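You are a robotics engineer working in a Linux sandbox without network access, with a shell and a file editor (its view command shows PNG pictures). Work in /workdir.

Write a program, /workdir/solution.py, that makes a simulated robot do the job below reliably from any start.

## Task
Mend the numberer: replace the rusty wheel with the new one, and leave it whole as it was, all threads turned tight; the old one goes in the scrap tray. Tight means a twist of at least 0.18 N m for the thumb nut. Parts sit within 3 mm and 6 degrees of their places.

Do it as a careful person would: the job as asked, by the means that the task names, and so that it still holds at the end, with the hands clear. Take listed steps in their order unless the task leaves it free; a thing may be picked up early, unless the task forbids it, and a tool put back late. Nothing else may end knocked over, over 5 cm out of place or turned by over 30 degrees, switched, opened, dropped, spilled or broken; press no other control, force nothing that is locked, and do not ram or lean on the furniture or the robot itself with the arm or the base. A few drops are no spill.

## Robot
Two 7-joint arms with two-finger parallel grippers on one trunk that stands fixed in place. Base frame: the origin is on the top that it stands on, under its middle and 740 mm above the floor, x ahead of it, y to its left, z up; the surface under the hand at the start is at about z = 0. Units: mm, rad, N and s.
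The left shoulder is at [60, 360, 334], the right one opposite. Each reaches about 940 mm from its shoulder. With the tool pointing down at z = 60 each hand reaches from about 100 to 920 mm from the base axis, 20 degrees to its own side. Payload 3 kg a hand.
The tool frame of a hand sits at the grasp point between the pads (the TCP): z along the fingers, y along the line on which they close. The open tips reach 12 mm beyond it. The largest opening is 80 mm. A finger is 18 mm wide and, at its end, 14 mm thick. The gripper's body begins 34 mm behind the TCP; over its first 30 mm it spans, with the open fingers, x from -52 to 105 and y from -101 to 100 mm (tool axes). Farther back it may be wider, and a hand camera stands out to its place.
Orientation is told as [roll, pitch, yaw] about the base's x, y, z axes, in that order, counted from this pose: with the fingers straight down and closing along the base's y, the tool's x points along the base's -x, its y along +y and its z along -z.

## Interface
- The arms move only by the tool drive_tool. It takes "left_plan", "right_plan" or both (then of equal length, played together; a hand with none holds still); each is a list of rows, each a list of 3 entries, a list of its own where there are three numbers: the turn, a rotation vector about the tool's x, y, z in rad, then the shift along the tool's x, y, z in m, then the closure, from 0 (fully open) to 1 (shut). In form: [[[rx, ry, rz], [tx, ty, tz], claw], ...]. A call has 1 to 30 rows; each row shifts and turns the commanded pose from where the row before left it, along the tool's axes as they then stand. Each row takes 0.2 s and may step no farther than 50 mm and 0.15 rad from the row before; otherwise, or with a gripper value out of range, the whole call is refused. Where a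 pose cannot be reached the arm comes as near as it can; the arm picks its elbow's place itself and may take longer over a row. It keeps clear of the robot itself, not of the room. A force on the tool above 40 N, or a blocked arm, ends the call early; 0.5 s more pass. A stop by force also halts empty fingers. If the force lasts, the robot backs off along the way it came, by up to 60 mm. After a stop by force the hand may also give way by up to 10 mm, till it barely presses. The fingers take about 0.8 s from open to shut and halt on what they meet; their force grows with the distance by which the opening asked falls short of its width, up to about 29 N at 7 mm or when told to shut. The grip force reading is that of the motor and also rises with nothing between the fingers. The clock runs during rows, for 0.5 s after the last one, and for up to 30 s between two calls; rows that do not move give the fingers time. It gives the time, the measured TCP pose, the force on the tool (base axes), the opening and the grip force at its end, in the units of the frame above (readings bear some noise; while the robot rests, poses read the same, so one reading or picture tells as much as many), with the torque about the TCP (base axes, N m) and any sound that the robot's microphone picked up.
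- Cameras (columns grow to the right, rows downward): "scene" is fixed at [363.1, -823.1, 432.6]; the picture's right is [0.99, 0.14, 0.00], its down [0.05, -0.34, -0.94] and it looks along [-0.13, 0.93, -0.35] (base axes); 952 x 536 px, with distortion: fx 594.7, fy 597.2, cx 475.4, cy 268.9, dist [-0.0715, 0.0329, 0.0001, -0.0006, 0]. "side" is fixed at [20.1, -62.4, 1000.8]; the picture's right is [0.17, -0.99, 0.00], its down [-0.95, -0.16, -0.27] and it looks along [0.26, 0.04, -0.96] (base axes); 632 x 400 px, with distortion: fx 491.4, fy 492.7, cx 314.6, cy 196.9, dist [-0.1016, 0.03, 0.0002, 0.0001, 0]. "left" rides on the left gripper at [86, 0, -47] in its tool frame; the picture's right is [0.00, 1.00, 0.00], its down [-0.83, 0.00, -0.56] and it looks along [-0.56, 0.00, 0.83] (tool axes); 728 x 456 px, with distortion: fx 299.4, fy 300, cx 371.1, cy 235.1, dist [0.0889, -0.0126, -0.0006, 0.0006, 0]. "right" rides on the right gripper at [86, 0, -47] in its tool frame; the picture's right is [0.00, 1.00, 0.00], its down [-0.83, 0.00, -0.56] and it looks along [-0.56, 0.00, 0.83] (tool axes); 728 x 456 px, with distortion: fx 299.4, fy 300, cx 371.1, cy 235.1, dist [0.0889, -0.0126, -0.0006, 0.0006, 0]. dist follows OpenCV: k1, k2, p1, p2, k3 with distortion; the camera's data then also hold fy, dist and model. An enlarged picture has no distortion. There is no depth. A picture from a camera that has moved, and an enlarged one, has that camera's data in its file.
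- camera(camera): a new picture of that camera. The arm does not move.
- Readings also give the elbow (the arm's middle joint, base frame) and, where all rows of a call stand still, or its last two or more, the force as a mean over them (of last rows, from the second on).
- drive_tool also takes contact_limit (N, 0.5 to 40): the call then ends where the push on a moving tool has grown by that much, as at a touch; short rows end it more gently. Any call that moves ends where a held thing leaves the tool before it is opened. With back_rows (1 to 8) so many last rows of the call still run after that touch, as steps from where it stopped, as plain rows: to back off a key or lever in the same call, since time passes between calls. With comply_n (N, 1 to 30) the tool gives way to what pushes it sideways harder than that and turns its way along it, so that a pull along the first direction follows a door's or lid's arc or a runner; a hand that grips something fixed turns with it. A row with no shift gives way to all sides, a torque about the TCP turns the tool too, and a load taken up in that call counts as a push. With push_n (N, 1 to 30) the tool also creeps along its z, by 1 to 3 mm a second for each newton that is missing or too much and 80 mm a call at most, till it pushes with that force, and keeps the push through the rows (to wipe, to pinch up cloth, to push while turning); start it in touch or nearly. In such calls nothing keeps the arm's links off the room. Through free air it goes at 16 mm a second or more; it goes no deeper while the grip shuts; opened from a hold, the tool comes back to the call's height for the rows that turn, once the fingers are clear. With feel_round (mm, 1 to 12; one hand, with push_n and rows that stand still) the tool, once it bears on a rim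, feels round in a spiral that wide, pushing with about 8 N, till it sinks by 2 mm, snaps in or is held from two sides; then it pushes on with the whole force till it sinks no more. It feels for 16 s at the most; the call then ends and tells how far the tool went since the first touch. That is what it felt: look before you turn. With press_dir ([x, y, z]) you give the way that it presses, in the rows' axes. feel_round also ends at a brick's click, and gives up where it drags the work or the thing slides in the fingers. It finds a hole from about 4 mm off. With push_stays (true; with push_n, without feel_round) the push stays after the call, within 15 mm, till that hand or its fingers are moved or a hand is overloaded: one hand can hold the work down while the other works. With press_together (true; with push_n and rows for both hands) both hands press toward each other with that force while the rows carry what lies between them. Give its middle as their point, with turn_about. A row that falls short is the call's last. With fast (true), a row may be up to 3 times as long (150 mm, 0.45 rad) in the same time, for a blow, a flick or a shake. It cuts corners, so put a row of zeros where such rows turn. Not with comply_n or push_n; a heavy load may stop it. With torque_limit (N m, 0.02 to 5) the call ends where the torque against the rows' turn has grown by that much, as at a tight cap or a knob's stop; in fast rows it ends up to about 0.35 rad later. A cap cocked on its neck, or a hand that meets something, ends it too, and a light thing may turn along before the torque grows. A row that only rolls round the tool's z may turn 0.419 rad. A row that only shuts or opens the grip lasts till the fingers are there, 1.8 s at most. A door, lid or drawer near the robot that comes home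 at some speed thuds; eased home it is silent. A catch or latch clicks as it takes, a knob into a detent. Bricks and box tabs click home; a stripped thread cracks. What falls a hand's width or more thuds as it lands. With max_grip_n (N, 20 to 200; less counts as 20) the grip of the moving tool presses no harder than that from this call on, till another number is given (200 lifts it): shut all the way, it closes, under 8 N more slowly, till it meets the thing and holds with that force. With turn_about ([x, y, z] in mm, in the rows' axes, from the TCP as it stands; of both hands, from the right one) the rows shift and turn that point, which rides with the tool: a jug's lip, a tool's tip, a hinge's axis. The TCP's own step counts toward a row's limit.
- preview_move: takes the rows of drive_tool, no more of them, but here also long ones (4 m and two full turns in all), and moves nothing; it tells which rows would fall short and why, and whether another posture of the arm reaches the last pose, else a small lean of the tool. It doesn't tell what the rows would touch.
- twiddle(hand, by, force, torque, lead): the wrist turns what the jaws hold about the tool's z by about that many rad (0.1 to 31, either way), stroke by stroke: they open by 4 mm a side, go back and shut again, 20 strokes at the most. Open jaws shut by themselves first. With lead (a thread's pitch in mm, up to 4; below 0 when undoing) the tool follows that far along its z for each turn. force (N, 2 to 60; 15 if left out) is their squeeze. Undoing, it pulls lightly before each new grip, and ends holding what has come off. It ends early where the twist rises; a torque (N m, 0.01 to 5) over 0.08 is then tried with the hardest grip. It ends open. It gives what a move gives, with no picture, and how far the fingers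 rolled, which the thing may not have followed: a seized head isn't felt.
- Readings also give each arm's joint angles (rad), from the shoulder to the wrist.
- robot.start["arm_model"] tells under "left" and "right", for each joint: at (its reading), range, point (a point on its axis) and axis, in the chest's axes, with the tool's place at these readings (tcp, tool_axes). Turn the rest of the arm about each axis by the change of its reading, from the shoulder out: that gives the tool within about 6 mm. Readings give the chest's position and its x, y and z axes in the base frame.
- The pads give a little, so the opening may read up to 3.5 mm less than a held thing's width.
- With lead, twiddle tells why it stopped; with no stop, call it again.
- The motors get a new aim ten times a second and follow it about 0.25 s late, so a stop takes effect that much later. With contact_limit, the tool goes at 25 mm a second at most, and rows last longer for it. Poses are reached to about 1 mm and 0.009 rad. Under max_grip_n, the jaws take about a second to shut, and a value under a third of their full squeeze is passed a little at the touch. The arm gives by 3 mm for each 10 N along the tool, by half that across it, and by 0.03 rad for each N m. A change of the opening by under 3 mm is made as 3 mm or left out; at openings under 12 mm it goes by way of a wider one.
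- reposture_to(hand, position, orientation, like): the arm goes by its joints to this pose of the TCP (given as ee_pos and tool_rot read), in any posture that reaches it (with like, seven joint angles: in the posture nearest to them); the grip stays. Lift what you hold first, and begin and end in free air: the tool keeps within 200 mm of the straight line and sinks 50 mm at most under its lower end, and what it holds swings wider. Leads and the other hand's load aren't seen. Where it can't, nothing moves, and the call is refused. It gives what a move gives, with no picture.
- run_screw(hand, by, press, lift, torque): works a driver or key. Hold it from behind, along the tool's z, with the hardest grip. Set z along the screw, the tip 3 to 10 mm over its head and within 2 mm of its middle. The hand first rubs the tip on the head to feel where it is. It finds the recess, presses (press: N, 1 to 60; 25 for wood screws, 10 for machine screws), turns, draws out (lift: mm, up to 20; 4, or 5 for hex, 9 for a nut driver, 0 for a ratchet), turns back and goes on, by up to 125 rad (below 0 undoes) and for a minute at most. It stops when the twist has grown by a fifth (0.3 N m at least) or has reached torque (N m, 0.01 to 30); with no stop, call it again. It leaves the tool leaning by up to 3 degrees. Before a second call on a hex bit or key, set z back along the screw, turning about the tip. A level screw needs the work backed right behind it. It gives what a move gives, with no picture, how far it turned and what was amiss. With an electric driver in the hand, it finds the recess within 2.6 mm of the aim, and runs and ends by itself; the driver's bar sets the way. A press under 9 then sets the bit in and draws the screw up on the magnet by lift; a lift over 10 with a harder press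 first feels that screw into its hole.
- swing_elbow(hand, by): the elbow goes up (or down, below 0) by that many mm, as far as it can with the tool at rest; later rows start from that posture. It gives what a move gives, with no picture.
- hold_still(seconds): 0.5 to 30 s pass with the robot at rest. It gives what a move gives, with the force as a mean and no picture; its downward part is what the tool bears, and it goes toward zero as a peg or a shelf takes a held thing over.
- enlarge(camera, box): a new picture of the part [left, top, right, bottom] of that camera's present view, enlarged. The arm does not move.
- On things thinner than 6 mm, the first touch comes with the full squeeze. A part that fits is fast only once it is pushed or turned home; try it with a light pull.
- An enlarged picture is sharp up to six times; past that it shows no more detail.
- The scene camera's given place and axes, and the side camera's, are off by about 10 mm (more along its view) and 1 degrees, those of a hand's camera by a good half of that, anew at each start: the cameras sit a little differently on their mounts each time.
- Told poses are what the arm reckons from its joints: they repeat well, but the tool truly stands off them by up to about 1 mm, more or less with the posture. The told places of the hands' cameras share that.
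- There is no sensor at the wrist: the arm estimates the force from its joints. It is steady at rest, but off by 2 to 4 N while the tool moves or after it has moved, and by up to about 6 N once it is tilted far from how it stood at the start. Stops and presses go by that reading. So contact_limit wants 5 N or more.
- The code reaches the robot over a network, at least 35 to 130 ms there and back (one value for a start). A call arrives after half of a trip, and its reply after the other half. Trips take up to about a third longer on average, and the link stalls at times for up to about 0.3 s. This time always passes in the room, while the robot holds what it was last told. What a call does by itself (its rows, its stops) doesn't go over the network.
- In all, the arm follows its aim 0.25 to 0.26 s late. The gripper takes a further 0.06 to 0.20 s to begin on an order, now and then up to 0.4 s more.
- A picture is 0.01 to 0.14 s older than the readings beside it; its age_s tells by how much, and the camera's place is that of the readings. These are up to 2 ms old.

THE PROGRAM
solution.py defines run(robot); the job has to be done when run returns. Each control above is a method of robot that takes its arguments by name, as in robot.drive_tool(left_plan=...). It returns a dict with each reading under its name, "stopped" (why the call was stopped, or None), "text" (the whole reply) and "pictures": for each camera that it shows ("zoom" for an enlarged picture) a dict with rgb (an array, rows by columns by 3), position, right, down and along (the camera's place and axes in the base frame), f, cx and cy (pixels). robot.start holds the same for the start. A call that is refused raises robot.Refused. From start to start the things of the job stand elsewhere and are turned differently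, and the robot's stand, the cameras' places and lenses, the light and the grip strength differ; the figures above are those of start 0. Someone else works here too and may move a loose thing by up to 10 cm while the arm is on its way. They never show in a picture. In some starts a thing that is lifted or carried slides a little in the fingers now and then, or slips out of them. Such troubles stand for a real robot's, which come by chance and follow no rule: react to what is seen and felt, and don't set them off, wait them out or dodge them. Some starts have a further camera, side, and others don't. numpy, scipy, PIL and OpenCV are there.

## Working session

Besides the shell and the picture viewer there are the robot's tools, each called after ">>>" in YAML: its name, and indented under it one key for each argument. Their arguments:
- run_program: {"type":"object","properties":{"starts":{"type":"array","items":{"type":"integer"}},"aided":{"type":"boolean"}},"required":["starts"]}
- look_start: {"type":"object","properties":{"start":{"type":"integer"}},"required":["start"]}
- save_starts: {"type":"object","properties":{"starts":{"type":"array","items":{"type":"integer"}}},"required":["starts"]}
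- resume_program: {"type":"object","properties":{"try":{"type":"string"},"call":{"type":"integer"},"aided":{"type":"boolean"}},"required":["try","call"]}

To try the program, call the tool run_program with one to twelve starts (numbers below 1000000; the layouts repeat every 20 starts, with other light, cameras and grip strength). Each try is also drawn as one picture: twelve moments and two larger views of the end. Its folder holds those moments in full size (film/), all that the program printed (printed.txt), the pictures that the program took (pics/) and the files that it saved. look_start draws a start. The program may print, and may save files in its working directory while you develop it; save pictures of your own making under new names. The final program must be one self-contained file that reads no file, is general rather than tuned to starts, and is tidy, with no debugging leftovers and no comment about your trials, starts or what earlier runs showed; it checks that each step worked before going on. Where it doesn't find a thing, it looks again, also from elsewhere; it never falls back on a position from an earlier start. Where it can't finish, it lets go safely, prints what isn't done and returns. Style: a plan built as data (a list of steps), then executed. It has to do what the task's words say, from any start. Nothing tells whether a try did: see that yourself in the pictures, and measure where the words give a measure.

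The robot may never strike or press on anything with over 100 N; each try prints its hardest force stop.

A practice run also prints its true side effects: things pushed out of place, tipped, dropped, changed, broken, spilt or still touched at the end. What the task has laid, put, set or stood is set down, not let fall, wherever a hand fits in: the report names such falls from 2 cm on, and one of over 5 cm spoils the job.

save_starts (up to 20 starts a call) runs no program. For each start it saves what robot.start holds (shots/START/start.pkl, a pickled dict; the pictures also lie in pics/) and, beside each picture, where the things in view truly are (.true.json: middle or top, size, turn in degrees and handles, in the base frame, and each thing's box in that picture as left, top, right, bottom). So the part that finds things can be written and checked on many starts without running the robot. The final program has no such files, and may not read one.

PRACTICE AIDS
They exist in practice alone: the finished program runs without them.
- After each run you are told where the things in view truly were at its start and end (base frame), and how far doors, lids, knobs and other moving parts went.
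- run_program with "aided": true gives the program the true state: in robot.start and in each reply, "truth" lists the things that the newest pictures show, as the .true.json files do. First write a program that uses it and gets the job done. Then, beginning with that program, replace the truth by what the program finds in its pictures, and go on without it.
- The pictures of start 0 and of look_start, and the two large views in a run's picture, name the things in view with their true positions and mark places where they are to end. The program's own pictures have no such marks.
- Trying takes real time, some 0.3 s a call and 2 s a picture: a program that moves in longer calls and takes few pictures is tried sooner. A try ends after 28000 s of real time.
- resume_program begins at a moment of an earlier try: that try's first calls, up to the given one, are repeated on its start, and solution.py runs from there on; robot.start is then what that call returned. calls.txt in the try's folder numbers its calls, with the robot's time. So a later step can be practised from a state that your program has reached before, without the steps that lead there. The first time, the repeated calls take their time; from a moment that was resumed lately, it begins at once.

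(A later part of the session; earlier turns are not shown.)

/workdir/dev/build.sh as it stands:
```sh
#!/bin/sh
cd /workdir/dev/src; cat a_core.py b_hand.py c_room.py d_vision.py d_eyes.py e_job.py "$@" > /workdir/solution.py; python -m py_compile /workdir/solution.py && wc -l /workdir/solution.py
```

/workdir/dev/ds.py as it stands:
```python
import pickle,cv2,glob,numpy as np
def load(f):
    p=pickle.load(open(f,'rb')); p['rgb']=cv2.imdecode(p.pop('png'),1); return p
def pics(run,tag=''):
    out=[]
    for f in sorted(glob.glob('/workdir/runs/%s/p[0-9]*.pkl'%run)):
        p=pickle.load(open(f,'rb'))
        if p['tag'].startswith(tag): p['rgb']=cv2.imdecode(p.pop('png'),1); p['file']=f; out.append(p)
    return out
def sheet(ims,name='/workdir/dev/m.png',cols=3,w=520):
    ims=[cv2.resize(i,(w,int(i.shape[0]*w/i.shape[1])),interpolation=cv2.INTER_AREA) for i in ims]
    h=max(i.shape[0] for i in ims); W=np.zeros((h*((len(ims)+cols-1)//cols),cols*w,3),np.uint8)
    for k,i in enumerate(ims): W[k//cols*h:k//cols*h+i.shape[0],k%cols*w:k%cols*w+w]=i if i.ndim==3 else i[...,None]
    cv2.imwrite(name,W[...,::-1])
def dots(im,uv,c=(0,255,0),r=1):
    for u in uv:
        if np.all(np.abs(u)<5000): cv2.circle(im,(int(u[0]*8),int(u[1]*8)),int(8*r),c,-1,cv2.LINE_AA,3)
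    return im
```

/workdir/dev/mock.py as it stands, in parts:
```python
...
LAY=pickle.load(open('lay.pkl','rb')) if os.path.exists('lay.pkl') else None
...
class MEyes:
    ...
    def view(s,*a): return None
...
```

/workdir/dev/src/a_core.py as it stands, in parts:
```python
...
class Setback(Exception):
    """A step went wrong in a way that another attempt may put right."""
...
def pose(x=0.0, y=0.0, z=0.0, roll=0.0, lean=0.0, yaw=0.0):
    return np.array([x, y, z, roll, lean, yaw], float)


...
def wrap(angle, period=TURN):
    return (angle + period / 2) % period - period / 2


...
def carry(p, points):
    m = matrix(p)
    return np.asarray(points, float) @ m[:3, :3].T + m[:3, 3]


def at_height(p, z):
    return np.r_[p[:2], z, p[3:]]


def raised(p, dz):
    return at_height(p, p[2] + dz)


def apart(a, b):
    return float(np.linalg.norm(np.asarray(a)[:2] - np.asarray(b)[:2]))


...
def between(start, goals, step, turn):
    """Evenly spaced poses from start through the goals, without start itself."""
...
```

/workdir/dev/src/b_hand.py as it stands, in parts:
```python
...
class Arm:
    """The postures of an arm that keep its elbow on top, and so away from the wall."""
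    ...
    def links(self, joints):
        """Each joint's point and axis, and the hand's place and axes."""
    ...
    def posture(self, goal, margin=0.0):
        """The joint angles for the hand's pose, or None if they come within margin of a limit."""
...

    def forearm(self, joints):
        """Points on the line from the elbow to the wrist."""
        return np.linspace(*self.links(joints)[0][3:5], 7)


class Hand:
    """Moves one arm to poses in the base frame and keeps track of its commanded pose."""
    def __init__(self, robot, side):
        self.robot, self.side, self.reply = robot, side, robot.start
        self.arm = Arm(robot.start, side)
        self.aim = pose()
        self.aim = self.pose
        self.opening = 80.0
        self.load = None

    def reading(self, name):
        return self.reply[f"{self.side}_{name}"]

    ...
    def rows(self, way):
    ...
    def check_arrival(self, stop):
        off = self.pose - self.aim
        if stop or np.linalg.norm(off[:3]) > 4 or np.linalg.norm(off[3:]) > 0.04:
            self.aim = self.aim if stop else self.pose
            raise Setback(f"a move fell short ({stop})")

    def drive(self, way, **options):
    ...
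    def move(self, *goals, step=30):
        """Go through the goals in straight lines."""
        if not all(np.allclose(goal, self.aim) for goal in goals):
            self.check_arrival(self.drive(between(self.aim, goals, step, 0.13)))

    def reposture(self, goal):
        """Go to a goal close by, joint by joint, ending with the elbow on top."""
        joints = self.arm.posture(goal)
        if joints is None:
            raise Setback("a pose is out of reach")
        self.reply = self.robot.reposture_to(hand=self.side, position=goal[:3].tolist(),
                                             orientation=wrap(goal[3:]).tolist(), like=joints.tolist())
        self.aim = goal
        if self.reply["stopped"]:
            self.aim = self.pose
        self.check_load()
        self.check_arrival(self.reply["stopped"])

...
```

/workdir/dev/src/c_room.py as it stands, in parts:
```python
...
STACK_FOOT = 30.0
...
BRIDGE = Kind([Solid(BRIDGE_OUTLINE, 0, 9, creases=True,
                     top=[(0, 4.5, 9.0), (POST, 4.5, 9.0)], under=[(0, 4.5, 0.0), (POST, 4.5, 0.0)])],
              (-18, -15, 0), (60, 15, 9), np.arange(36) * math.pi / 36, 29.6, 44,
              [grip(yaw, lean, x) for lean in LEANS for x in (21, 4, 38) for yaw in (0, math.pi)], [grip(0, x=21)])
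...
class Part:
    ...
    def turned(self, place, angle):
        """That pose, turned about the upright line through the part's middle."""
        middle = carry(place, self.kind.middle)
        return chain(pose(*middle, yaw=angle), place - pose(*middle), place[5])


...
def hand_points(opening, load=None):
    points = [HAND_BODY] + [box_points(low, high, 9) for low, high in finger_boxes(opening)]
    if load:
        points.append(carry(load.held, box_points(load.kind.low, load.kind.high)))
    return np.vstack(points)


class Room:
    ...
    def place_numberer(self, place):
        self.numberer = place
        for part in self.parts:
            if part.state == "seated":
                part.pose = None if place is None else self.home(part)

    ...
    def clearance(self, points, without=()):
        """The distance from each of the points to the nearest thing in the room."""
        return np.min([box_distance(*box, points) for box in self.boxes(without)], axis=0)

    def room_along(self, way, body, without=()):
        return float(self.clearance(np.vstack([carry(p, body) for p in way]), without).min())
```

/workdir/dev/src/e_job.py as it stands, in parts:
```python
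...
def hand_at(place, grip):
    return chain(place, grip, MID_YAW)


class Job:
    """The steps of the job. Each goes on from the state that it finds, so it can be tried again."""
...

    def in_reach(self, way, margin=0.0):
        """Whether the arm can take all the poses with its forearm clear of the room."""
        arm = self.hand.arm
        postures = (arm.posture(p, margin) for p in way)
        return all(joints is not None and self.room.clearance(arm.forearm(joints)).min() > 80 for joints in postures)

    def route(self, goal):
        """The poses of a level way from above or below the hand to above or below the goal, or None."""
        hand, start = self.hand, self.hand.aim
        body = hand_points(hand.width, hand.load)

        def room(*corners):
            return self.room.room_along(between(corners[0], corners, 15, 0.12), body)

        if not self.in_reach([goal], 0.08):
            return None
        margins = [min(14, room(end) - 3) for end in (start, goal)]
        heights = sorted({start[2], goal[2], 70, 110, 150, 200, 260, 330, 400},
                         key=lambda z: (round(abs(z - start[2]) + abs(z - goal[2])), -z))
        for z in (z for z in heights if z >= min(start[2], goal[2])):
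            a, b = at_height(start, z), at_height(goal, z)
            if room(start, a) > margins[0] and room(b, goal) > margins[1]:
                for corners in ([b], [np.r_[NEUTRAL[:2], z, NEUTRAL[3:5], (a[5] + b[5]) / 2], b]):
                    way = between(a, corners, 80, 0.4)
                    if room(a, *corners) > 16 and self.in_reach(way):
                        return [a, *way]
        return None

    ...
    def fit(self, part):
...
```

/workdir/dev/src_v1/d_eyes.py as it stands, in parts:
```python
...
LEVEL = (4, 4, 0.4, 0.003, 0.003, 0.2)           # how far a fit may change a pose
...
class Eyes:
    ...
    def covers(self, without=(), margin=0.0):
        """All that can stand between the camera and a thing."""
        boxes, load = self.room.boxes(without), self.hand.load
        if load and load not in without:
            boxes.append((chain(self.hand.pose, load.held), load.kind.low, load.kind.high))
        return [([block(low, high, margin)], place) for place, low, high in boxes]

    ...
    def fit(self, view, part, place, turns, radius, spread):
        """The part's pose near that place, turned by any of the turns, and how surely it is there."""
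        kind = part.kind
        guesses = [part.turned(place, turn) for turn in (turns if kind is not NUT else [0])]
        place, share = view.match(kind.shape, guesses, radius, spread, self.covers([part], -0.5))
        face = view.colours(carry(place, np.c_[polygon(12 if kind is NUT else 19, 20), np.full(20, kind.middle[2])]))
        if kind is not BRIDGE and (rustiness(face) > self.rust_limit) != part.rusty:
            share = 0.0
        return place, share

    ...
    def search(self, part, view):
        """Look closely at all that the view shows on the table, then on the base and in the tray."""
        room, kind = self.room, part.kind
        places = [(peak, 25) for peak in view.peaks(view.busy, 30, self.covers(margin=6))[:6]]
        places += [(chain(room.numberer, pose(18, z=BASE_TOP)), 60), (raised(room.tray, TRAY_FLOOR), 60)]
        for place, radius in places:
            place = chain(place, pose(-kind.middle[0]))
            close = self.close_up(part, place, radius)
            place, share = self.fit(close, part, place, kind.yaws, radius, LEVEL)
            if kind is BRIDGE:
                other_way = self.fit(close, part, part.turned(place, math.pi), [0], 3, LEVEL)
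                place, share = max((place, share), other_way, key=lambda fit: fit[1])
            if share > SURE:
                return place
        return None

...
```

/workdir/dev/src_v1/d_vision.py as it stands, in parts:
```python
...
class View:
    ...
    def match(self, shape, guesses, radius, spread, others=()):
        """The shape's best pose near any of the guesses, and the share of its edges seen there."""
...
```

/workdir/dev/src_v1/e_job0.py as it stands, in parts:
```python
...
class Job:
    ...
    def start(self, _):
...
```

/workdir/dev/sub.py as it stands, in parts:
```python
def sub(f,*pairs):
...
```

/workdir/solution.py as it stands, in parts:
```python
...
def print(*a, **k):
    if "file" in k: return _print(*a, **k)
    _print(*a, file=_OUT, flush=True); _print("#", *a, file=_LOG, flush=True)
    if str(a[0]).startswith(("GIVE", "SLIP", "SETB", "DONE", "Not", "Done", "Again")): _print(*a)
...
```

View /workdir/runs/026_start7/film.png

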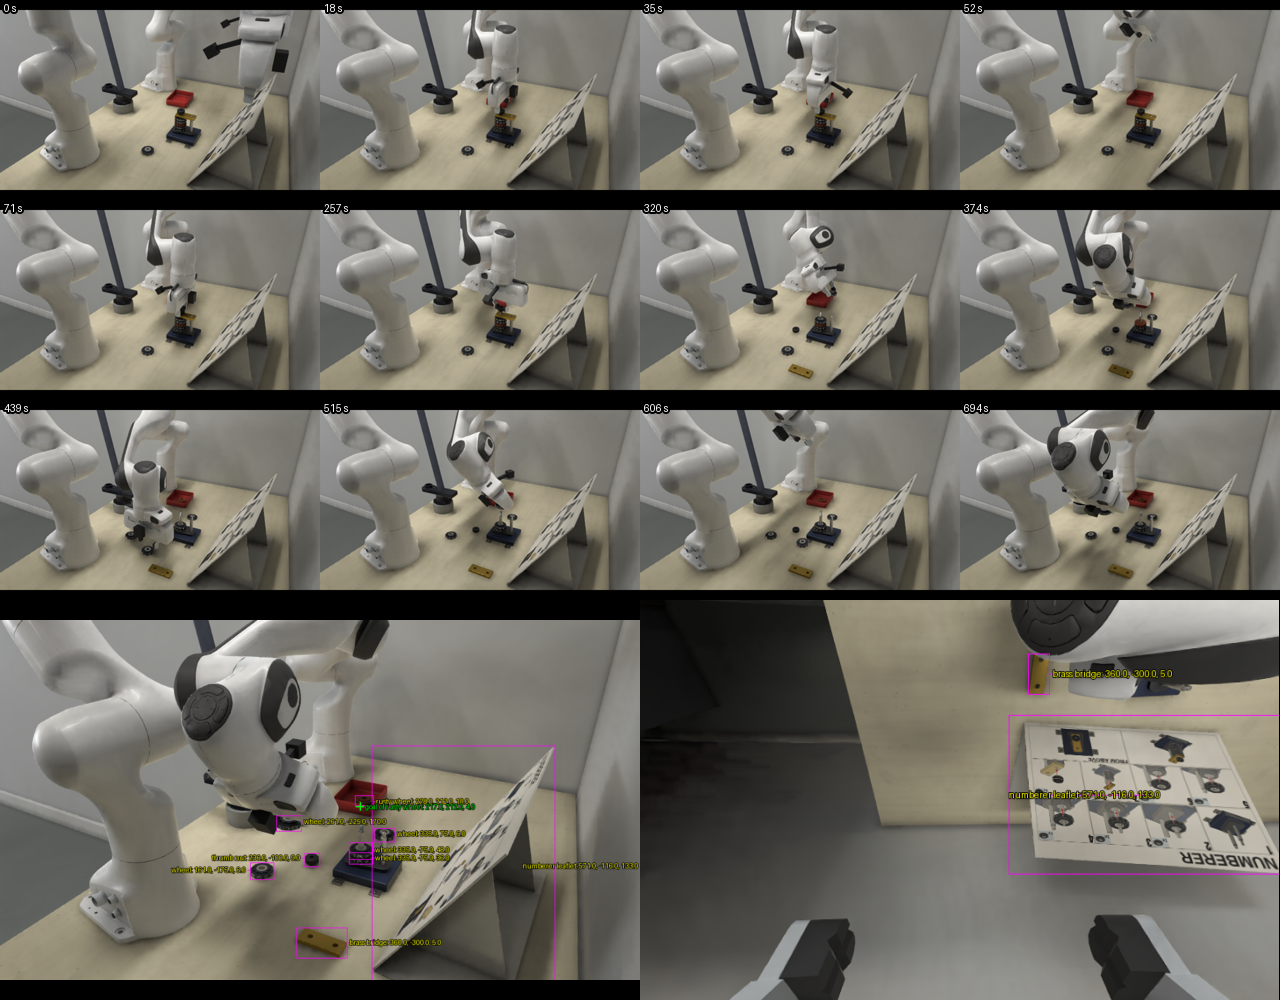

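```bash
cd /workdir/dev; cat > src/x_probe.py <<'E'
import pickle
def run(robot):
    h, o = Hand(robot, "left"), Hand(robot, "right")
    o.move(at_height(o.aim, 480), pose(360, -450, 550)); h.move(at_height(h.aim, 420)); h.move(pose(300,0,330,lean=.3,yaw=-.8))
    print("idle", o.reading("elbow"), o.reading("joint angles"))
    rng = np.random.default_rng(0); out = []
    while len(out) < 220:
        g = pose(rng.uniform(160, 380), rng.uniform(-350, -60), rng.uniform(170, 260), lean=rng.choice([0, .3, .66, .66]), yaw=rng.uniform(-3.8, 0.3))
        if carry(g,(0,0,250))[0] > 430: continue
        q = h.arm.posture(g, 0.08)
        if q is None: continue
        try: h.reposture(g); res = "ok"
        except robot.Refused as e: res = "refused " + str(e)
        except Setback as e: res = "setback " + str(e)
        pv = None
        if res == "ok":
            pv = robot.preview_move(**h.rows(between(h.aim, [at_height(g, 20)], 15, .1)))["text"]
        out.append((g, q, res, np.array(h.reading("joint angles")), pv))
    pickle.dump((out, robot.start["arm_model"], o.reading("joint angles"), robot.start["chest axes"], robot.start["chest position"]), open("probe.pkl", "wb"))
E
cd src; cat a_core.py b_hand.py x_probe.py > /workdir/solution.py
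```

```text
(no output)
```

>>> run_program:
  starts: [7]
  aided: true

```text
start 7: the program ran to its end; ended at 491 s after 397 calls; force stops 0; side effects: none; picture: runs/027_start7/film.png
truly, at the start (base frame, mm): wheel middle [335.0, -75.0, 36.0], turned -90.0 degrees; wheel middle [335.0, -75.0, 48.0], turned -90.0 degrees; wheel middle [270.0, -228.0, 6.0], turned 45.0 degrees; wheel middle [335.0, -75.0, 72.0], turned -90.0 degrees; wheel middle [335.0, -75.0, 84.0], turned -90.0 degrees; brass bridge middle [356.0, -75.0, 96.0], turned -90.0 degrees; thumb nut middle [335.0, -75.0, 108.0], turned -90.0 degrees; rusty wheel middle [335.0, -75.0, 60.0], turned -90.0 degrees; scrap tray top [217.0, 212.0, 4.0], turned -87.0 degrees; numberer leaflet middle [571.0, -116.0, 133.0], turned -95.0 degrees
truly, at the end (base frame, mm): wheel middle [335.0, -75.0, 36.0], turned -90.0 degrees; wheel middle [335.0, -75.0, 48.0], turned -90.0 degrees; wheel middle [270.0, -228.0, 6.0], turned 45.0 degrees; wheel middle [335.0, -75.0, 72.0], turned -90.0 degrees; wheel middle [335.0, -75.0, 84.0], turned -90.0 degrees; brass bridge middle [356.0, -75.0, 96.0], turned -90.0 degrees; thumb nut middle [335.0, -75.0, 108.0], turned -90.0 degrees; rusty wheel middle [335.0, -75.0, 60.0], turned -90.0 degrees; scrap tray top [217.0, 212.0, 4.0], turned -87.0 degrees; numberer leaflet middle [571.0, -116.0, 133.0], turned -95.0 degrees; scrap tray middle [217.0, 212.0, 16.0], turned -87.0 degrees
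idle [-90.0, -361.9, 624.2] [-0.065, -0.73, -0.136, 2.161, -0.091, 1.703, -0.178]
```

```bash
cd /workdir/dev; cat > t21.py <<'E'
import pickle, numpy as np, collections
exec(open('src/a_core.py').read()+open('src/b_hand.py').read())
np.set_printoptions(precision=2,suppress=True,linewidth=200)
out, model, rq, ca, cp = pickle.load(open('/workdir/runs/027_start7/probe.pkl','rb'))
st={"arm_model":model,"chest axes":ca,"chest position":cp}
L,R=Arm(st,'left'),Arm(st,'right')
rp=R.links(np.array(rq))[0]; print(rp)
print(collections.Counter(o[2] for o in out))
print(collections.Counter((o[4] or '')[:200] for o in out).most_common(8))
sh=rp[1]
rows=[]
for g,q,res,q2,pv in out:
    P,A,tcp,ax=L.links(q)
    fa=np.linspace(P[3],P[4],12)
    w=np.linspace(P[6],tcp,8)
    rows.append((res=='ok',np.linalg.norm(P[4]-sh),np.linalg.norm(P[6]-sh),np.linalg.norm(w-sh,axis=1).min(),np.hypot(*P[3][:2]),np.hypot(fa[:,0],fa[:,1]).min(),np.hypot(*(P[4]-sh)[:2]),np.hypot(*(P[6]-sh)[:2]),np.abs(q2-q).max()*(res=='ok')))
rows=np.array(rows,float)
for j,n in enumerate('p4 p6 hand elbow forearm p4h p6h dq'.split(),1):
    ok=rows[:,0]>0
    print(n,'ok',np.sort(rows[ok,j])[:8],'bad',np.sort(rows[~ok,j])[-8:])
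np.save('rows.npy',rows)
E
python t21.py
```

```text
[[  60.   -359.9   334.  ]
 [  60.   -359.9   334.  ]
 [-150.34 -346.25  569.47]
 [ -90.25 -361.31  624.04]
 [ 271.99 -434.49  757.02]
 [ 271.99 -434.49  757.02]
 [ 358.83 -450.14  650.26]]
Counter({'ok': 174, 'refused it found no way there; nothing moved': 46})
[('every row is in reach', 165), ('', 46), ('left hand would fall short: row 4, 5, 6, 7, 8, 9, 10, 11, 12, 13, 14 (row 4: the arm would meet the other arm; short by 15.0 mm and 0.0 rad; another posture of the arm reaches the last pose)', 1), ('left hand would fall short: row 3, 4, 5, 6, 7, 8, 9, 10, 11, 12, 13, 14, 15 (row 3: the arm would meet the other arm; short by 10.0 mm and 0.0 rad; another posture of the arm reaches the last pose)', 1), ("left hand would fall short: row 9, 10, 11 (row 9: the arm would meet the robot's body; short by 8.0 mm and 0.0 rad; no clear posture reaches the last pose from here)", 1), ("left hand would fall short: row 6, 7, 8, 9, 10, 11, 12, 13 (row 6: the arm would meet the robot's body; short by 14.0 mm and 0.0 rad; no clear posture reaches the last pose from here; it does with the", 1), ("left hand would fall short: row 6, 7, 8, 9, 10, 11, 12 (row 6: the arm would meet the robot's body; short by 15.0 mm and 0.0 rad; no clear posture reaches the last pose from here; it does with the too", 1), ("left hand would fall short: row 9, 10, 11, 12, 13, 14, 15 (row 9: the arm would meet the robot's body; short by 13.0 mm and 0.0 rad; no clear posture reaches the last pose from here)", 1)]
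p4 ok [202.82 214.36 218.95 224.32 227.82 234.32 238.06 239.34] bad [239.51 240.36 242.46 244.48 259.1  261.55 264.58 270.22]
p6 ok [167.26 174.08 186.83 187.84 202.84 203.43 203.85 204.05] bad [210.87 215.41 217.39 224.6  229.31 230.64 231.31 263.01]
hand ok [166.51 172.11 182.94 187.84 198.64 202.31 202.84 203.43] bad [210.87 215.41 217.39 224.6  229.31 230.64 231.31 263.01]
elbow ok [148.59 152.25 159.05 165.94 167.39 168.66 170.38 171.07] bad [201.38 206.39 208.73 214.03 214.82 221.9  226.7  231.14]
forearm ok [ 91.03 115.75 118.1  118.78 125.25 130.87 132.02 132.14] bad [143.52 144.54 145.78 149.5  150.68 151.17 159.76 160.58]
p4h ok [175.3  178.92 187.25 204.27 206.05 210.98 213.29 215.05] bad [229.93 231.14 234.48 235.3  249.84 254.89 258.9  260.03]
p6h ok [167.26 174.04 185.6  186.69 188.21 196.71 198.94 200.28] bad [205.63 208.52 208.77 217.45 219.58 220.01 223.72 252.58]
dq ok [0. 0. 0. 0. 0. 0. 0. 0.] bad [0. 0. 0. 0. 0. 0. 0. 0.]
```

```bash
cd /workdir/dev; cat >> t21.py <<'E'
print()
for (g,q,res,q2,pv),r in zip(out,rows):
    if (res!='ok' and min(r[1],r[2])>205) or (pv and 'short' in pv): print(res[:3],g[[0,1,2,4,5]],r[1:6].round(),(pv or '').split('(')[-1][:75])
for t4,t6,tf in [(230,215,0),(245,215,0),(245,235,0),(265,235,0),(250,235,120),(275,235,0),(250,220,130)]:
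    keep=(rows[:,1]>t4)&(rows[:,2]>t6)&(rows[:,5]>tf); print(t4,t6,tf,'kept ok',(keep&ok).sum(),'kept bad',(keep&~ok).sum())
E
python t21.py | sed -n '19,$p'
```

```text
ref [ 174.54 -106.02  176.      0.66   -2.04] [227. 231. 231. 196.  99.] 
ok [ 250.84 -112.74  226.39    0.66   -2.29] [269. 253. 253. 226. 132.] row 4: the arm would meet the other arm; short by 15.0 mm and 0.0 rad; anot
ok [ 303.58 -270.58  233.24    0.66   -3.28] [250. 209. 209. 201. 153.] row 3: the arm would meet the other arm; short by 10.0 mm and 0.0 rad; anot
ok [ 188.03 -328.67  176.33    0.66   -0.24] [239. 204. 199. 176. 175.] row 9: the arm would meet the robot's body; short by 8.0 mm and 0.0 rad; no
ref [ 174.36 -107.85  204.36    0.66   -2.47] [262. 229. 229. 227.  80.] 
ref [ 279.11 -317.34  206.63    0.3    -3.8 ] [240. 207. 207. 189. 161.] 
ok [ 183.64 -218.89  205.52    0.66   -0.73] [248. 203. 203. 184. 170.] row 6: the arm would meet the robot's body; short by 14.0 mm and 0.0 rad; n
ref [ 267.03 -211.98  193.24    0.66   -3.16] [259. 217. 217. 209. 139.] 
ok [ 247.63 -264.72  194.94    0.66   -1.43] [203. 208. 208. 152. 152.] row 6: the arm would meet the robot's body; short by 15.0 mm and 0.0 rad; n
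ok [ 218.46 -348.21  234.9     0.3    -1.03] [214. 174. 172. 149. 146.] row 9: the arm would meet the robot's body; short by 13.0 mm and 0.0 rad; n
ok [ 186.17 -226.18  226.13    0.66   -0.9 ] [240. 188. 188. 175. 163.] row 7: the arm would meet the robot's body; short by 12.0 mm and 0.0 rad; n
ok [ 210.8  -308.29  237.4     0.3    -1.06] [219. 167. 167. 159. 146.] row 6: the arm would meet the other arm; short by 11.0 mm and 0.0 rad; no c
ref [ 331.89 -212.13  181.69    0.66   -2.3 ] [223. 263. 263. 176. 160.] 
ref [ 187.37 -171.29  194.41    0.66   -3.09] [265. 206. 206. 222.  88.] 
ref [ 206.15 -168.41  214.72    0.66   -3.03] [270. 207. 207. 231.  98.] 
ok [ 220.46 -328.63  231.49    0.3    -0.52] [234. 187. 183. 167. 160.] row 13: the arm would meet the robot's body; short by 13.0 mm and 0.0 rad; 
ref [ 175.49 -105.86  207.62    0.66   -2.19] [244. 225. 225. 215.  91.] 
230 215 0 kept ok 161 kept bad 3
245 215 0 kept ok 157 kept bad 2
245 235 0 kept ok 137 kept bad 0
265 235 0 kept ok 131 kept bad 0
250 235 120 kept ok 130 kept bad 0
275 235 0 kept ok 124 kept bad 0
250 220 130 kept ok 146 kept bad 0
```

```bash
cd /workdir; grep -n "" runs/026_start1/out.txt | sed -n '/bridge.*left the fingers/,$p' | cut -c1-150 | head -120; cat dev/t16.py
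```

```text
41:Again, as the bridge has left the fingers.
42:STEP back_off 292.4
43:STEP lay_aside ('bridge', 'lost', '') 297.1
44:STEP locate ('bridge', 'lost', '') 297.1
45:   pic 16 on_spindle
46:   fit [331.31 -78.55  89.39   0.03   0.     0.3 ] 0.24 from [335.13 -74.58  91.     0.  ]
47:   fit [328.45 -76.98 101.83  -0.07  -0.03   0.01] 0.29 from [335.13 -74.58 103.     0.  ]
48:   pic 17 locate
49:    find_tray [397.34 218.46   0.     0.     0.     0.92]
50:   pic 18 search
51:   fit [ 223.23 -200.09   -0.07    0.      0.     -0.02] 0.46 from [ 246. -195.    0.    0.]
52:   fit [ 259.78 -200.72   -0.16    0.      0.     -3.16] 0.73 from [ 265.22 -200.83   -0.07   -3.16]
53:STEP lay_aside ('wheel 5', 'seated', '') 308.6
54:STEP locate ('wheel 5', 'seated', '') 308.6
55:STEP lift_off ('wheel 5', 'seated', '') 308.6
56:STEP park ('wheel 5', 'held', '') 329.6
57:   pic 19 in_hand
58:   in_hand True [-0.87  0.76  0.42 -1.27  0.69  0.45] 
59:   pic 20 sight
60:   fit [259.19  99.83  -0.13  -0.     0.    -3.14] 0.86 from [260.   100.     0.    -3.14]
61:STEP lay_aside ('wheel 4', 'seated', '') 340.7
62:STEP locate ('wheel 4', 'seated', '') 340.7
63:STEP lift_off ('wheel 4', 'seated', '') 340.7
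64:STEP park ('wheel 4', 'held', '') 355.4
65:   pic 21 in_hand
66:   in_hand True [-0.73  0.27  0.74 -1.37  0.74  0.49] 
67:Again, as the wheel 4 has left the fingers.
68:STEP back_off 360.9
69:STEP lay_aside ('wheel 4', 'lost', '') 365.5
70:STEP locate ('wheel 4', 'lost', '') 365.5
71:   pic 22 on_spindle
72:   fit [334.13 -73.82  57.94  -0.02  -0.04  -3.14] 0.0 from [335.13 -74.58  66.    -3.14]
73:   fit [332.01 -72.5   92.14  -0.02   0.05  -2.82] 0.27 from [335.13 -74.58  90.    -3.14]
74:   pic 23 locate
75:    find_tray [397.26 218.39   0.     0.     0.     0.92]
76:   pic 24 search
77:   fit [ 437.46 -248.4    -0.02    0.      0.     -0.  ] 0.92 from [ 441. -255.    0.    0.]
78:STEP scrap ('wheel 3', 'seated', '') 379.6
79:STEP locate ('wheel 3', 'seated', '') 379.6
80:STEP lift_off ('wheel 3', 'seated', '') 379.6
81:   pic 25 sight_tray
82:    find_tray [397.71 216.92   0.     0.     0.     0.92]
83:   pic 26 in_hand
84:   in_hand True [ 0.62 -0.36  0.36  0.1  -0.05 -0.03] 
85:   pic 27 sight
86:   fit [396.81 218.16   4.23   0.    -0.    -1.44] 0.72 from [398.85 216.48   4.    -1.46]
87:   pic 28 sight_tray
88:    find_tray [397.6  216.94   0.     0.     0.     0.92]
89:STEP fit ('new wheel', 'loose', 'unread') 422.2
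90:STEP locate ('new wheel', 'loose', 'unread') 422.2
91:STEP pick ('new wheel', 'loose', 'unread') 422.2
92:   pic 29 sight
93:   fit [ 179.59 -101.23    0.23    0.     -0.     -0.08] 0.82 from [ 179.68 -101.24    0.08   -0.08]
94:STEP park ('new wheel', 'held', 'unread') 439.4
95:   pic 30 in_hand
96:   digits 2 3 [0.54 0.83]
97:   in_hand True [  -0.19   -0.08    0.02   14.99  -10.9  -107.79] 
98:   pic 31 sight
99:   fit [ 160.21 -100.8     0.11    0.      0.     -1.88] 0.82 from [ 160.   -100.      0.     -1.88]
100:STEP pick ('new wheel', 'loose', '') 447.9
101:   pic 32 sight
102:   fit [ 160.26 -101.06   -0.13    0.      0.     -1.88] 0.89 from [ 160.21 -100.8     0.     -1.88]
103:   pic 33 in_hand
104:   in_hand True [-1.04  0.12  0.44 -1.13  0.61  0.4 ] 
105:STEP slip_on ('new wheel', 'held', '') 465.5
106:    slip_on True
107:   pic 34 sight
108:   fit [335.24 -75.01  55.02  -0.    -0.    -3.13] 0.78 from [335.13 -74.58  54.    -3.14]
109:STEP fit ('wheel 4', 'loose', 'unread') 479.0
110:STEP locate ('wheel 4', 'loose', 'unread') 479.0
111:STEP pick ('wheel 4', 'loose', 'unread') 479.0
112:   pic 35 sight
113:   fit [ 436.71 -248.43    0.01    0.     -0.     -0.  ] 0.91 from [ 437.46 -248.4    -0.02   -0.  ]
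114:STEP park ('wheel 4', 'held', 'unread') 494.8
115:   pic 36 in_hand
116:   digits 2 6 [0.58 0.89]
117:   in_hand True [  0.31   0.13   0.23  -0.22   0.68 143.26] 
118:   pic 37 sight
119:   fit [ 435.41 -249.67    0.19   -0.      0.      2.51] 0.91 from [ 435.   -250.      0.      2.52]
120:STEP pick ('wheel 4', 'loose', '') 503.5
121:   pic 38 sight
122:   fit [ 435.67 -249.81   -0.08   -0.      0.      2.53] 0.91 from [ 435.41 -249.67    0.      2.51]
123:   pic 39 in_hand
124:   in_hand True [-0.69  0.42  0.41 -1.19  0.64  0.42] 
125:STEP slip_on ('wheel 4', 'held', '') 526.5
126:    slip_on True
127:   pic 40 sight
128:   fit [335.02 -75.09  66.9   -0.    -0.    -3.15] 0.77 from [335.13 -74.58  66.    -3.14]
129:STEP fit ('wheel 5', 'loose', '') 538.5
130:STEP locate ('wheel 5', 'loose', '') 538.5
131:STEP pick ('wheel 5', 'loose', '') 538.5
132:   pic 41 sight
133:   fit [259.05  99.7   -0.08  -0.     0.    -3.14] 0.89 from [259.19  99.83   0.    -3.14]
134:   pic 42 in_hand
135:   in_hand True [-1.42  0.36  0.13 -1.06  0.57  0.38] 
136:STEP slip_on ('wheel 5', 'held', '') 556.9
137:    slip_on True
138:   pic 43 sight
139:   fit [335.07 -75.2   78.57   0.    -0.    -3.13] 0.81 from [335.13 -74.58  78.    -3.14]
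140:STEP fit ('bridge', 'loose', '') 567.4
141:STEP locate ('bridge', 'loose', '') 567.4
142:STEP pick ('bridge', 'loose', '') 567.4
143:   pic 44 sight
144:   fit [ 259.95 -200.83   -0.16   -0.     -0.     -3.16] 0.65 from [ 259.78 -200.72   -0.16   -3.16]
145:   pic 45 in_hand
146:   in_hand False [0. 0. 0. 0. 0. 0.] 
147:STEP park ('bridge', 'held', '') 593.4
148:   pic 46 in_hand
149:   in_hand False [0. 0. 0. 0. 0. 0.] 
150:   pic 47 sight
151:   fit [ 189.21 -125.1     0.2    -0.     -0.      0.  ] 0.65 from [ 189.   -125.05    0.      0.  ]
152:STEP pick ('bridge', 'loose', '') 604.9
153:   pic 48 sight
154:   fit [ 189.32 -125.07    0.13   -0.     -0.      0.  ] 0.66 from [ 189.21 -125.1     0.      0.  ]
155:   pic 49 in_hand
156:   in_hand False [0. 0. 0. 0. 0. 0.] 
157:STEP park ('bridge', 'held', '') 618.5
158:   pic 50 in_hand
159:   in_hand False [0. 0. 0. 0. 0. 0.] 
160:   pic 51 sight
from vlib import *
P=pics('025_start3'); ims=[]
for p in P:
    b=[t for t in p['truth'] if 'bridge' in t['name'] and 'centre' in t]
    if b and p['clock']>460 and p['clock']<520: print(p['file'][-8:],p['tag'],p['clock'],b[0]['centre'],b[0]['yaw'],b[0].get('tilt')); ims.append(p['rgb'])
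sheet(ims,cols=3,w=500)
```

```bash
cd /workdir/dev; cat vlib.py | head -30; cat > t22.py <<'E'
import glob,pickle,re,sys
for d in sorted(glob.glob('/workdir/runs/0[12]*_start*')):
    try: out=open(d+'/out.txt').read()
    except: continue
    n=re.findall(r'the (\w+ ?\w*) has left the fingers',out)
    odd=set()
    for f in sorted(glob.glob(d+'/p*.pkl')):
        p=pickle.load(open(f,'rb'))
        if not isinstance(p,dict): continue
        for t in p.get('truth') or []:
            if 'centre' in t and t['centre'][2]<45 and t.get('tilt',0)>12 and p['width']>45.5: odd.add((t['name'],tuple(t['centre']),t['tilt']))
    if n or odd: print(d[-12:],n,odd)
E
python t22.py
```

```text
import sys,os,time; sys.path.insert(0,'/workdir/dev')
from ds import *
for f in ('a_core','b_hand','c_room','d_vision','d_eyes'):
    if os.path.exists('/workdir/dev/src/%s.py'%f): exec(compile(open('/workdir/dev/src/%s.py'%f).read(),f,'exec'))
np.set_printoptions(precision=2,suppress=True,linewidth=220)
def view(p,mount):
    if 'dist' in p and p['dist'] is not None:
        K=np.array([[p['f'],0,p['cx']],[0,p['fy'],p['cy']],[0,0,1]]); K2=K.copy(); K2[1,1]=p['f']
        p=dict(p,rgb=cv2.undistort(p['rgb'],K,np.array(p['dist']),None,K2))
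    v=View(p,p['hand'],p['width'],np.array(mount,float)); v.p=p; return v
def tposes(p,name):
    out=[]
    for t in p['truth']:
        if t['name']==name and 'centre' in t:
            c=np.array(t['centre']); yaw=math.radians(t['yaw'])
            if 'wheel' in name: q=pose(*(c-[0,0,6]),yaw=yaw+1.5*math.pi)
            elif 'bridge' in name: q=chain(pose(*c,yaw=yaw+math.pi/2),pose(-21,0,-4.5))
            elif 'nut' in name: q=pose(*(c-[0,0,8.5]),yaw=yaw)
            else: q=pose(*c[:2],yaw=yaw)
            out.append(q)
    return out
def overlay(v,items,im=None,r=1):
    im=v.rgb.copy() if im is None else im
    for shape,place,*o in items: dots(im,v.project(carry(place,v.edges(shape,place,o[0] if o else ())[0])),r=r)
    return im
RUNS=[os.path.basename(r) for r in sorted(glob.glob('/workdir/runs/016*')+glob.glob('/workdir/runs/019*')) if not r.endswith('016_start5')]
SUR=['020_start%d'%k for k in range(10)]+['021_start%d'%k for k in range(10,20)]
class FakeHand:
    load=None; side='left'
class FakeEyes(Eyes):
s/019_start8 ['new wheel'] set()
/025_start19 ['new wheel'] set()
s/025_start3 ['bridge'] {('brass bridge', (285.0, -173.0, 5.0), 180)}
s/026_start1 ['bridge', 'wheel 4', 'bridge'] set()
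/026_start19 ['thumb nut'] set()
s/026_start3 ['wheel 5', 'wheel 5', 'thumb nut'] set()
s/026_start7 ['wheel 4', 'new wheel'] set()
```

```bash
cd /workdir/dev; cat sub.py; cat mock.py
```

```text
def sub(f,*pairs):
    s=open('/workdir/dev/src/'+f).read()
    for a,b in pairs:
        if isinstance(a,tuple):
            i=s.index(a[0]); j=s.index(a[1],i) if a[1] else len(s); s=s[:i]+b+s[j:]
        else:
            assert s.count(a)==1,(f,a,s.count(a)); s=s.replace(a,b)
    open('/workdir/dev/src/'+f,'w').write(s)
"""Planning only: perfect motion, true places."""
from vlib import *
import collections,io
exec(compile(open('/workdir/dev/src/e_job.py').read(),'e_job','exec'))
LAY=pickle.load(open('lay.pkl','rb')) if os.path.exists('lay.pkl') else None
if LAY is None:
    LAY=[]
    for run in SUR:
        P=pics(run,'survey'); E=FakeEyes(Room(parts())); V=[E.use(p) for p in P]
        sp=[q for p in P for q in tposes(p,'wheel') if q[2]<3]
        LAY.append(dict(leaflet=E.find_leaflet(*V),N=pose(*tposes(P[0],'thumb nut')[0][:2]),tray=ttray(P),spare=sp[0]))
    pickle.dump(LAY,open('lay.pkl','wb'))
S=pickle.load(open('/workdir/shots/0/start.pkl','rb'))
class Robot:
    start=S
    class Refused(Exception): pass
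class MHand(Hand):
    calls=0
    def __init__(s,robot,side):
        s.robot,s.side=robot,side; s.arm=Arm(S,side); s.aim=pose(*S[side+'_ee_pos']); s.opening=80.; s.load=None; s.w=80.
    pose=property(lambda s:s.aim); width=property(lambda s:s.w)
    def drive(s,way,**k):
        s.aim=way[-1]; W.calls+=1; W.tick(s); s.check_load()
    def reposture(s,goal):
        if s.arm.posture(goal) is None: raise Setback('a pose is out of reach')
        s.drive([goal])
    def lower(s,z,force=7):
        s.drive([at_height(s.aim,z+(2 if s.load and z>30 else 4 if s.load else 0))]); return s.aim[2]
    def jaws(s,o):
        s.opening=s.w=o
        if W.carried: W.true[W.carried]=chain(s.aim,W.rel); W.carried=None
        if o==0:
            p=min(W.true,key=lambda p:np.linalg.norm(carry(W.true[p],p.kind.middle)-s.aim[:3])); s.w=p.kind.width; W.carried=p; W.rel=chain(inverse(s.aim),W.true[p])
        return s.w
    def twiddle(s,by,**k):
        if by>0: W.carried=None; W.true[W.job.nut]=W.job.room.home(W.job.nut)
        return 'come off' if by<0 else 'rose to the torque'
class World:
    def __init__(w,job,L,rng,events):
        w.job,w.L,w.rng,w.calls,w.carried,w.events,w.log=job,L,rng,0,None,events,[]
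        w.true={p:chain(L['N'],p.seat) for p in job.room.parts if p.seat is not None}; w.true[job.spare]=pose(*L['spare'][:2],yaw=rng.uniform(0,TURN)); w.tray=L['tray']
        w.sights=0
    def spot(w,part,near,r):
        room=Room([Part('',p.kind,None,'loose',q) for p,q in w.true.items() if p is not part]); room.numberer,room.tray,room.leaflet=w.L['N'],w.tray,w.L['leaflet']
        for _ in range(500):
            a=w.rng.uniform(0,TURN); d=w.rng.uniform(r/3,r); q=pose(near[0]+d*math.cos(a),near[1]+d*math.sin(a),yaw=w.rng.uniform(0,TURN))
            if room.clearance(carry(q,box_points(part.kind.low,part.kind.high))).min()>GAP and np.abs(carry(inverse(w.tray),q[:3])[:2]).max()>60: return q
        return w.true[part]
    def tick(w,h):
        if w.carried and h.load and h.aim[2]>90 and w.events and w.rng.random()<.02 and (apart(h.aim,w.L['N'])>40):
            w.events-=1; p=w.carried; w.true[p]=w.spot(p,h.aim,60); w.carried=None; h.w=0; w.log.append(('slip',p.name,w.true[p][[0,1,5]].round(1).tolist()))
class MEyes:
    def __init__(s,hand,room): s.hand,s.room=hand,room
    def view(s,*a): return None
    def find_leaflet(s,*a): return W.L['leaflet']
    def find_numberer(s,v): return W.L['N']
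    def find_tray(s,v): return W.tray
    def calibrate(s,v): W.views=len(v); return W.L['N']
    def read_stack(s,v,wheels): wheels[2].rusty=True; return True
    def blur(s,part,place):
        q=W.true[part].copy()
        if part.kind is WHEEL: q[5]=place[5]+wrap(q[5]-place[5],FLAT)
        return q
    def sight(s,part,place,radius,spread=None):
        if part.state=='loose' and W.events and W.rng.random()<.15:
            W.events-=1; W.true[part]=W.spot(part,W.true[part],100); W.log.append(('moved',part.name,W.true[part][[0,1,5]].round(1).tolist()))
        return s.blur(part,place) if apart(W.true[part],place)<radius else None
    def on_spindle(s,part): return None
    def search(s,part,v): return s.blur(part,pose())
    def in_hand(s,part):
        if part.unread and inverse(part.held)[4]<.3: part.held,part.unread=W.rel.copy(),False
        return True
Hand,Eyes=MHand,MEyes
GAP=float(os.environ.get('GAP',15))
def one(k,seed,events,verbose=False):
    global W
    job=Job(Robot); W=World(job,LAY[k],np.random.default_rng(seed*100+k),events); out=io.StringIO(); t=time.time()
    with contextlib.redirect_stdout(sys.stdout if verbose else out): ok=job.carry_out(preparation(job)) and job.carry_out(repair(job))
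    bad=[l[:70] for l in out.getvalue().splitlines() if 'has left' not in l and 'not where' not in l]
    good=ok and all(apart(W.true[p],W.L['N'])<1 and abs(wrap(W.true[p][5]-math.pi))<.1 for p in job.wheels[3:]+[job.spare])
    if bad or not good or W.views<7 or verbose: print(k,seed,'OK' if good else 'FAIL',W.calls,W.views,'%.0fs'%(time.time()-t),W.log,dict(collections.Counter(bad)),flush=True)
    return good,W.calls,time.time()-t
if __name__=='__main__':
    R=np.array([one(k,seed,int(sys.argv[1])) for seed in range(int(sys.argv[2]),int(sys.argv[3])) for k in range(20)]); print('mean',R.mean(0),'max',R.max(0))
```

```bash
cd /workdir/dev; cp -r src src_v2; cat > e1.py <<'E'
from sub import sub
sub('b_hand.py',
('''
    def forearm(self, joints):
        """Points on the line from the elbow to the wrist."""
        return np.linspace(*self.links(joints)[0][3:5], 7)
''',''),
('''        self.load = None

''','''        self.load = None
        self.barred = []             # poses that the robot would not take

'''),
('''            self.aim = self.aim if stop else self.pose
            raise Setback(f"a move fell short ({stop})")
''','''            if not stop:
                self.barred.append(self.aim)
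                self.aim = self.pose
            raise Setback(f"a move was stopped ({stop})" if stop else "a move fell short")
'''),
('''        self.reply = self.robot.reposture_to(hand=self.side, position=goal[:3].tolist(),
                                             orientation=wrap(goal[3:]).tolist(), like=joints.tolist())
''','''        try:
            self.reply = self.robot.reposture_to(hand=self.side, position=goal[:3].tolist(),
                                                 orientation=wrap(goal[3:]).tolist(), like=joints.tolist())
        except self.robot.Refused:
            self.barred.append(goal)
            raise
'''))
sub('e_job.py',
(('''    def in_reach(''','''    def route('''),'''    def in_reach(self, way, margin=0.0):
        """Whether the arm can take all the poses, clear of the room and of the other arm's shoulder."""
        hand = self.hand
        for p in way:
            joints = hand.arm.posture(p, margin)
            if joints is None or any(apart(p, bar) < 30 and np.abs(p - bar)[3:].max() < 0.2 for bar in hand.barred):
                return False
            points = hand.arm.links(joints)[0]
            if (self.room.clearance(np.linspace(*points[3:5], 7)).min() < 80
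                    or np.linalg.norm(points[4:] - self.idle.arm.points[0], axis=1).min() < 240):
                return False
        return True

'''))
sub('d_eyes.py',
('''        place, share = view.match(kind.shape, guesses, radius, spread, self.covers([part], -0.5))
''','''        covers = self.covers([part], -0.5)
        place, share = view.match(kind.shape, guesses, radius, spread, covers)
        if kind is BRIDGE and place[2] < STACK_FOOT:             # only its holes tell its ends apart
            for _ in range(2):
                other_way = view.match(kind.shape, [part.turned(place, math.pi)], 3, spread, covers)
                place, share = max((place, share), other_way, key=lambda fit: fit[1])
'''),
('''            if kind is BRIDGE:
                other_way = self.fit(close, part, part.turned(place, math.pi), [0], 3, LEVEL)
                place, share = max((place, share), other_way, key=lambda fit: fit[1])
''',''))
E
python e1.py; sed -i 's/s.load=None; s.w=80./s.load=None; s.w=80.; s.barred=[]/' mock.py; export OMP_NUM_THREADS=1; (timeout 560 python mock.py 0 0 1 > m0.txt &  timeout 560 python mock.py 3 1 3 > m1.txt; wait); cut -c1-330 m0.txt m1.txt
```

```text
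mean [  1.   236.45   3.26] max [  1.   282.    12.53]
1 1 FAIL 293 8 6s [('moved', 'wheel 4', [221.6, -24.0, 4.2]), ('moved', 'wheel 4', [237.5, -99.8, 4.1]), ('moved', 'bridge', [172.4, -240.1, 2.4])] {'Again, as there is no room to take the bridge.': 7, 'Not done, as there is no room to take the bridge: put on the bridge; p': 1}
12 1 FAIL 188 8 7s [('moved', 'new wheel', [161.2, -253.3, 5.5])] {'Again, as there is no room to take the new wheel.': 7, 'Not done, as there is no room to take the new wheel: put on the new wh': 1}
13 1 FAIL 249 8 4s [('moved', 'bridge', [221.2, -231.0, 5.1])] {'Again, as there is no room to take the bridge.': 7, 'Not done, as there is no room to take the bridge: put on the bridge; p': 1}
mean [  0.93 271.55   4.52] max [  1.   357.    13.98]
```

```bash
cd /workdir/dev; cat > t23.py <<'E'
import mock; from mock import *
for k,L in enumerate(LAY): print(k,L['N'][:2].round(),'spare',L['spare'][:2].round(),'tray',L['tray'][:2].round(),'leaf',L['leaflet'][0][[0,1,5]].round(2))
job=Job(Robot); L=LAY[12]; R=job.room; R.place_numberer(L['N']); R.tray=L['tray']; R.leaflet=L['leaflet']
p=job.spare; p.state='loose'; p.pose=pose(161,-253,yaw=5.5); body=hand_points(58)
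for g in p.kind.grips:
    way=[raised(hand_at(p.pose,g),dz) for dz in (0,10,25,50,90,140)]
    r=R.room_along(way,body,[p]); o=[]
    for w in way[::5]:
        q=job.hand.arm.posture(w,.15)
        if q is None: o.append(None); continue
        P=job.hand.arm.links(q)[0]; o.append((round(R.clearance(np.linspace(*P[3:5],7)).min()),np.linalg.norm(P[[4,6]]-job.idle.arm.points[0],axis=1).round().tolist()))
    if r>-3 and None not in o: print(way[0][[4,5]],round(r),o)
E
python t23.py
```

```text
0 [285. -75.] spare [285.  45.] tray [368. 188.] leaf [460.91  -4.06  -0.01]
1 [335. -75.] spare [ 179. -102.] tray [398. 217.] leaf [507.19  -4.99  -0.01]
2 [335. -75.] spare [ 289. -205.] tray [234. 200.] leaf [460.44  80.66   0.17]
3 [385. -75.] spare [500. -72.] tray [469. 200.] leaf [559.52 -28.11  -0.05]
4 [335. -75.] spare [159. -87.] tray [253. 229.] leaf [466.72  70.49   0.15]
5 [385. -75.] spare [ 229. -129.] tray [486. 193.] leaf [557.   -30.05  -0.05]
6 [335. -75.] spare [ 256. -203.] tray [266. 165.] leaf [450.02  86.92   0.19]
7 [335. -75.] spare [ 270. -228.] tray [217. 212.] leaf [482.2  -44.95  -0.09]
8 [285. -75.] spare [ 298. -181.] tray [247. 258.] leaf [473.69  12.33   0.03]
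9 [385. -75.] spare [ 420. -253.] tray [307. 196.] leaf [519.02  63.94   0.12]
10 [335. -75.] spare [ 199. -150.] tray [336. 218.] leaf [492.91 -94.28  -0.19]
11 [385. -25.] spare [ 274. -277.] tray [351. 306.] leaf [482.12 -28.8   -0.06]
12 [285. -25.] spare [ 150. -210.] tray [413. 299.] leaf [362.73  88.53   0.24]
13 [385. -75.] spare [ 438. -213.] tray [369. 265.] leaf [501.36  38.26   0.08]
14 [385. -25.] spare [ 271. -181.] tray [330. 210.] leaf [ 530.4  -100.73   -0.19]
15 [385. -25.] spare [ 288. -171.] tray [323. 166.] leaf [567.22 -56.29  -0.1 ]
16 [385. -25.] spare [ 367. -228.] tray [373. 234.] leaf [552.54  -0.86  -0.  ]
17 [385. -25.] spare [ 258. -230.] tray [308. 239.] leaf [527.41 -75.65  -0.14]
18 [385. -75.] spare [ 392. -203.] tray [281. 212.] leaf [560.76 -82.85  -0.15]
19 [235.  25.] spare [214. -82.] tray [295. 358.] leaf [365.78 -42.01  -0.11]
[0.66 0.16] -1 [(136, [273.0, 313.0]), (141, [260.0, 225.0])]
[-0.25 -2.98] -3 [(100, [243.0, 279.0]), (105, [227.0, 188.0])]
[-0.25 -2.35] 2 [(89, [257.0, 282.0]), (99, [241.0, 192.0])]
```

```bash
cd /workdir/dev; cat > t24.py <<'E'
import pickle, numpy as np, itertools
exec(open('src/a_core.py').read()+open('src/b_hand.py').read())
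np.set_printoptions(precision=2,suppress=True,linewidth=200)
out, model, rq, ca, cp = pickle.load(open('/workdir/runs/027_start7/probe.pkl','rb'))
st={"arm_model":model,"chest axes":ca,"chest position":cp}
L=Arm(st,'left')
ok=np.array([o[2]=='ok' for o in out]); PP=[L.links(o[1]) for o in out]
def bd(P,lo,hi): return np.linalg.norm(np.maximum(np.maximum(lo-P,P-hi),0),axis=-1)
tr=np.array([np.hypot(*np.linspace(P[3],P[4],12)[:,:2].T).min() for P,*_ in PP])
res=[]
for a,up,t in itertools.product((0,30,60,90,120),(0,60),(0,100,200)):
    W=np.array([[P[4],P[6],tcp+(P[6]-tcp)*t/210] for P,A,tcp,ax in PP])
    d=bd(W,np.array([60,-360-a,0]),np.array([60,-360+a,334+up]))
    for t4,t6,t7 in itertools.product(range(100,260,5),range(100,260,5),[0]):
        keep=(d[:,0]>t4)&(d[:,1]>t6)&(tr>104)
        res.append(((keep&~ok).sum()*3+(~keep&ok).sum(),(keep&~ok).sum(),(~keep&ok).sum(),a,up,t4,t6))
for r in sorted(set(res))[:14]: print(*map(int,r))
print([tuple(map(int,r)) for r in sorted(set(res)) if r[-1]==r[-2]][:8])
E
python t24.py
```

```text
4 1 1 90 0 190 100
4 1 1 90 0 190 105
4 1 1 90 0 190 110
4 1 1 90 0 190 115
4 1 1 90 0 190 120
4 1 1 90 0 190 125
4 1 1 90 0 190 130
4 1 1 90 0 190 135
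5 0 5 60 0 210 100
5 0 5 60 0 210 105
5 0 5 60 0 210 110
5 0 5 60 0 210 115
5 0 5 60 0 210 120
5 0 5 60 0 210 125
[(14, 2, 8, 60, 60, 180, 180), (15, 1, 12, 0, 0, 210, 210), (16, 1, 13, 0, 60, 210, 210), (16, 2, 10, 30, 0, 190, 190), (16, 2, 10, 30, 0, 195, 195), (16, 3, 7, 0, 60, 195, 195), (17, 1, 14, 0, 0, 215, 215), (17, 2, 11, 0, 0, 205, 205)]
```

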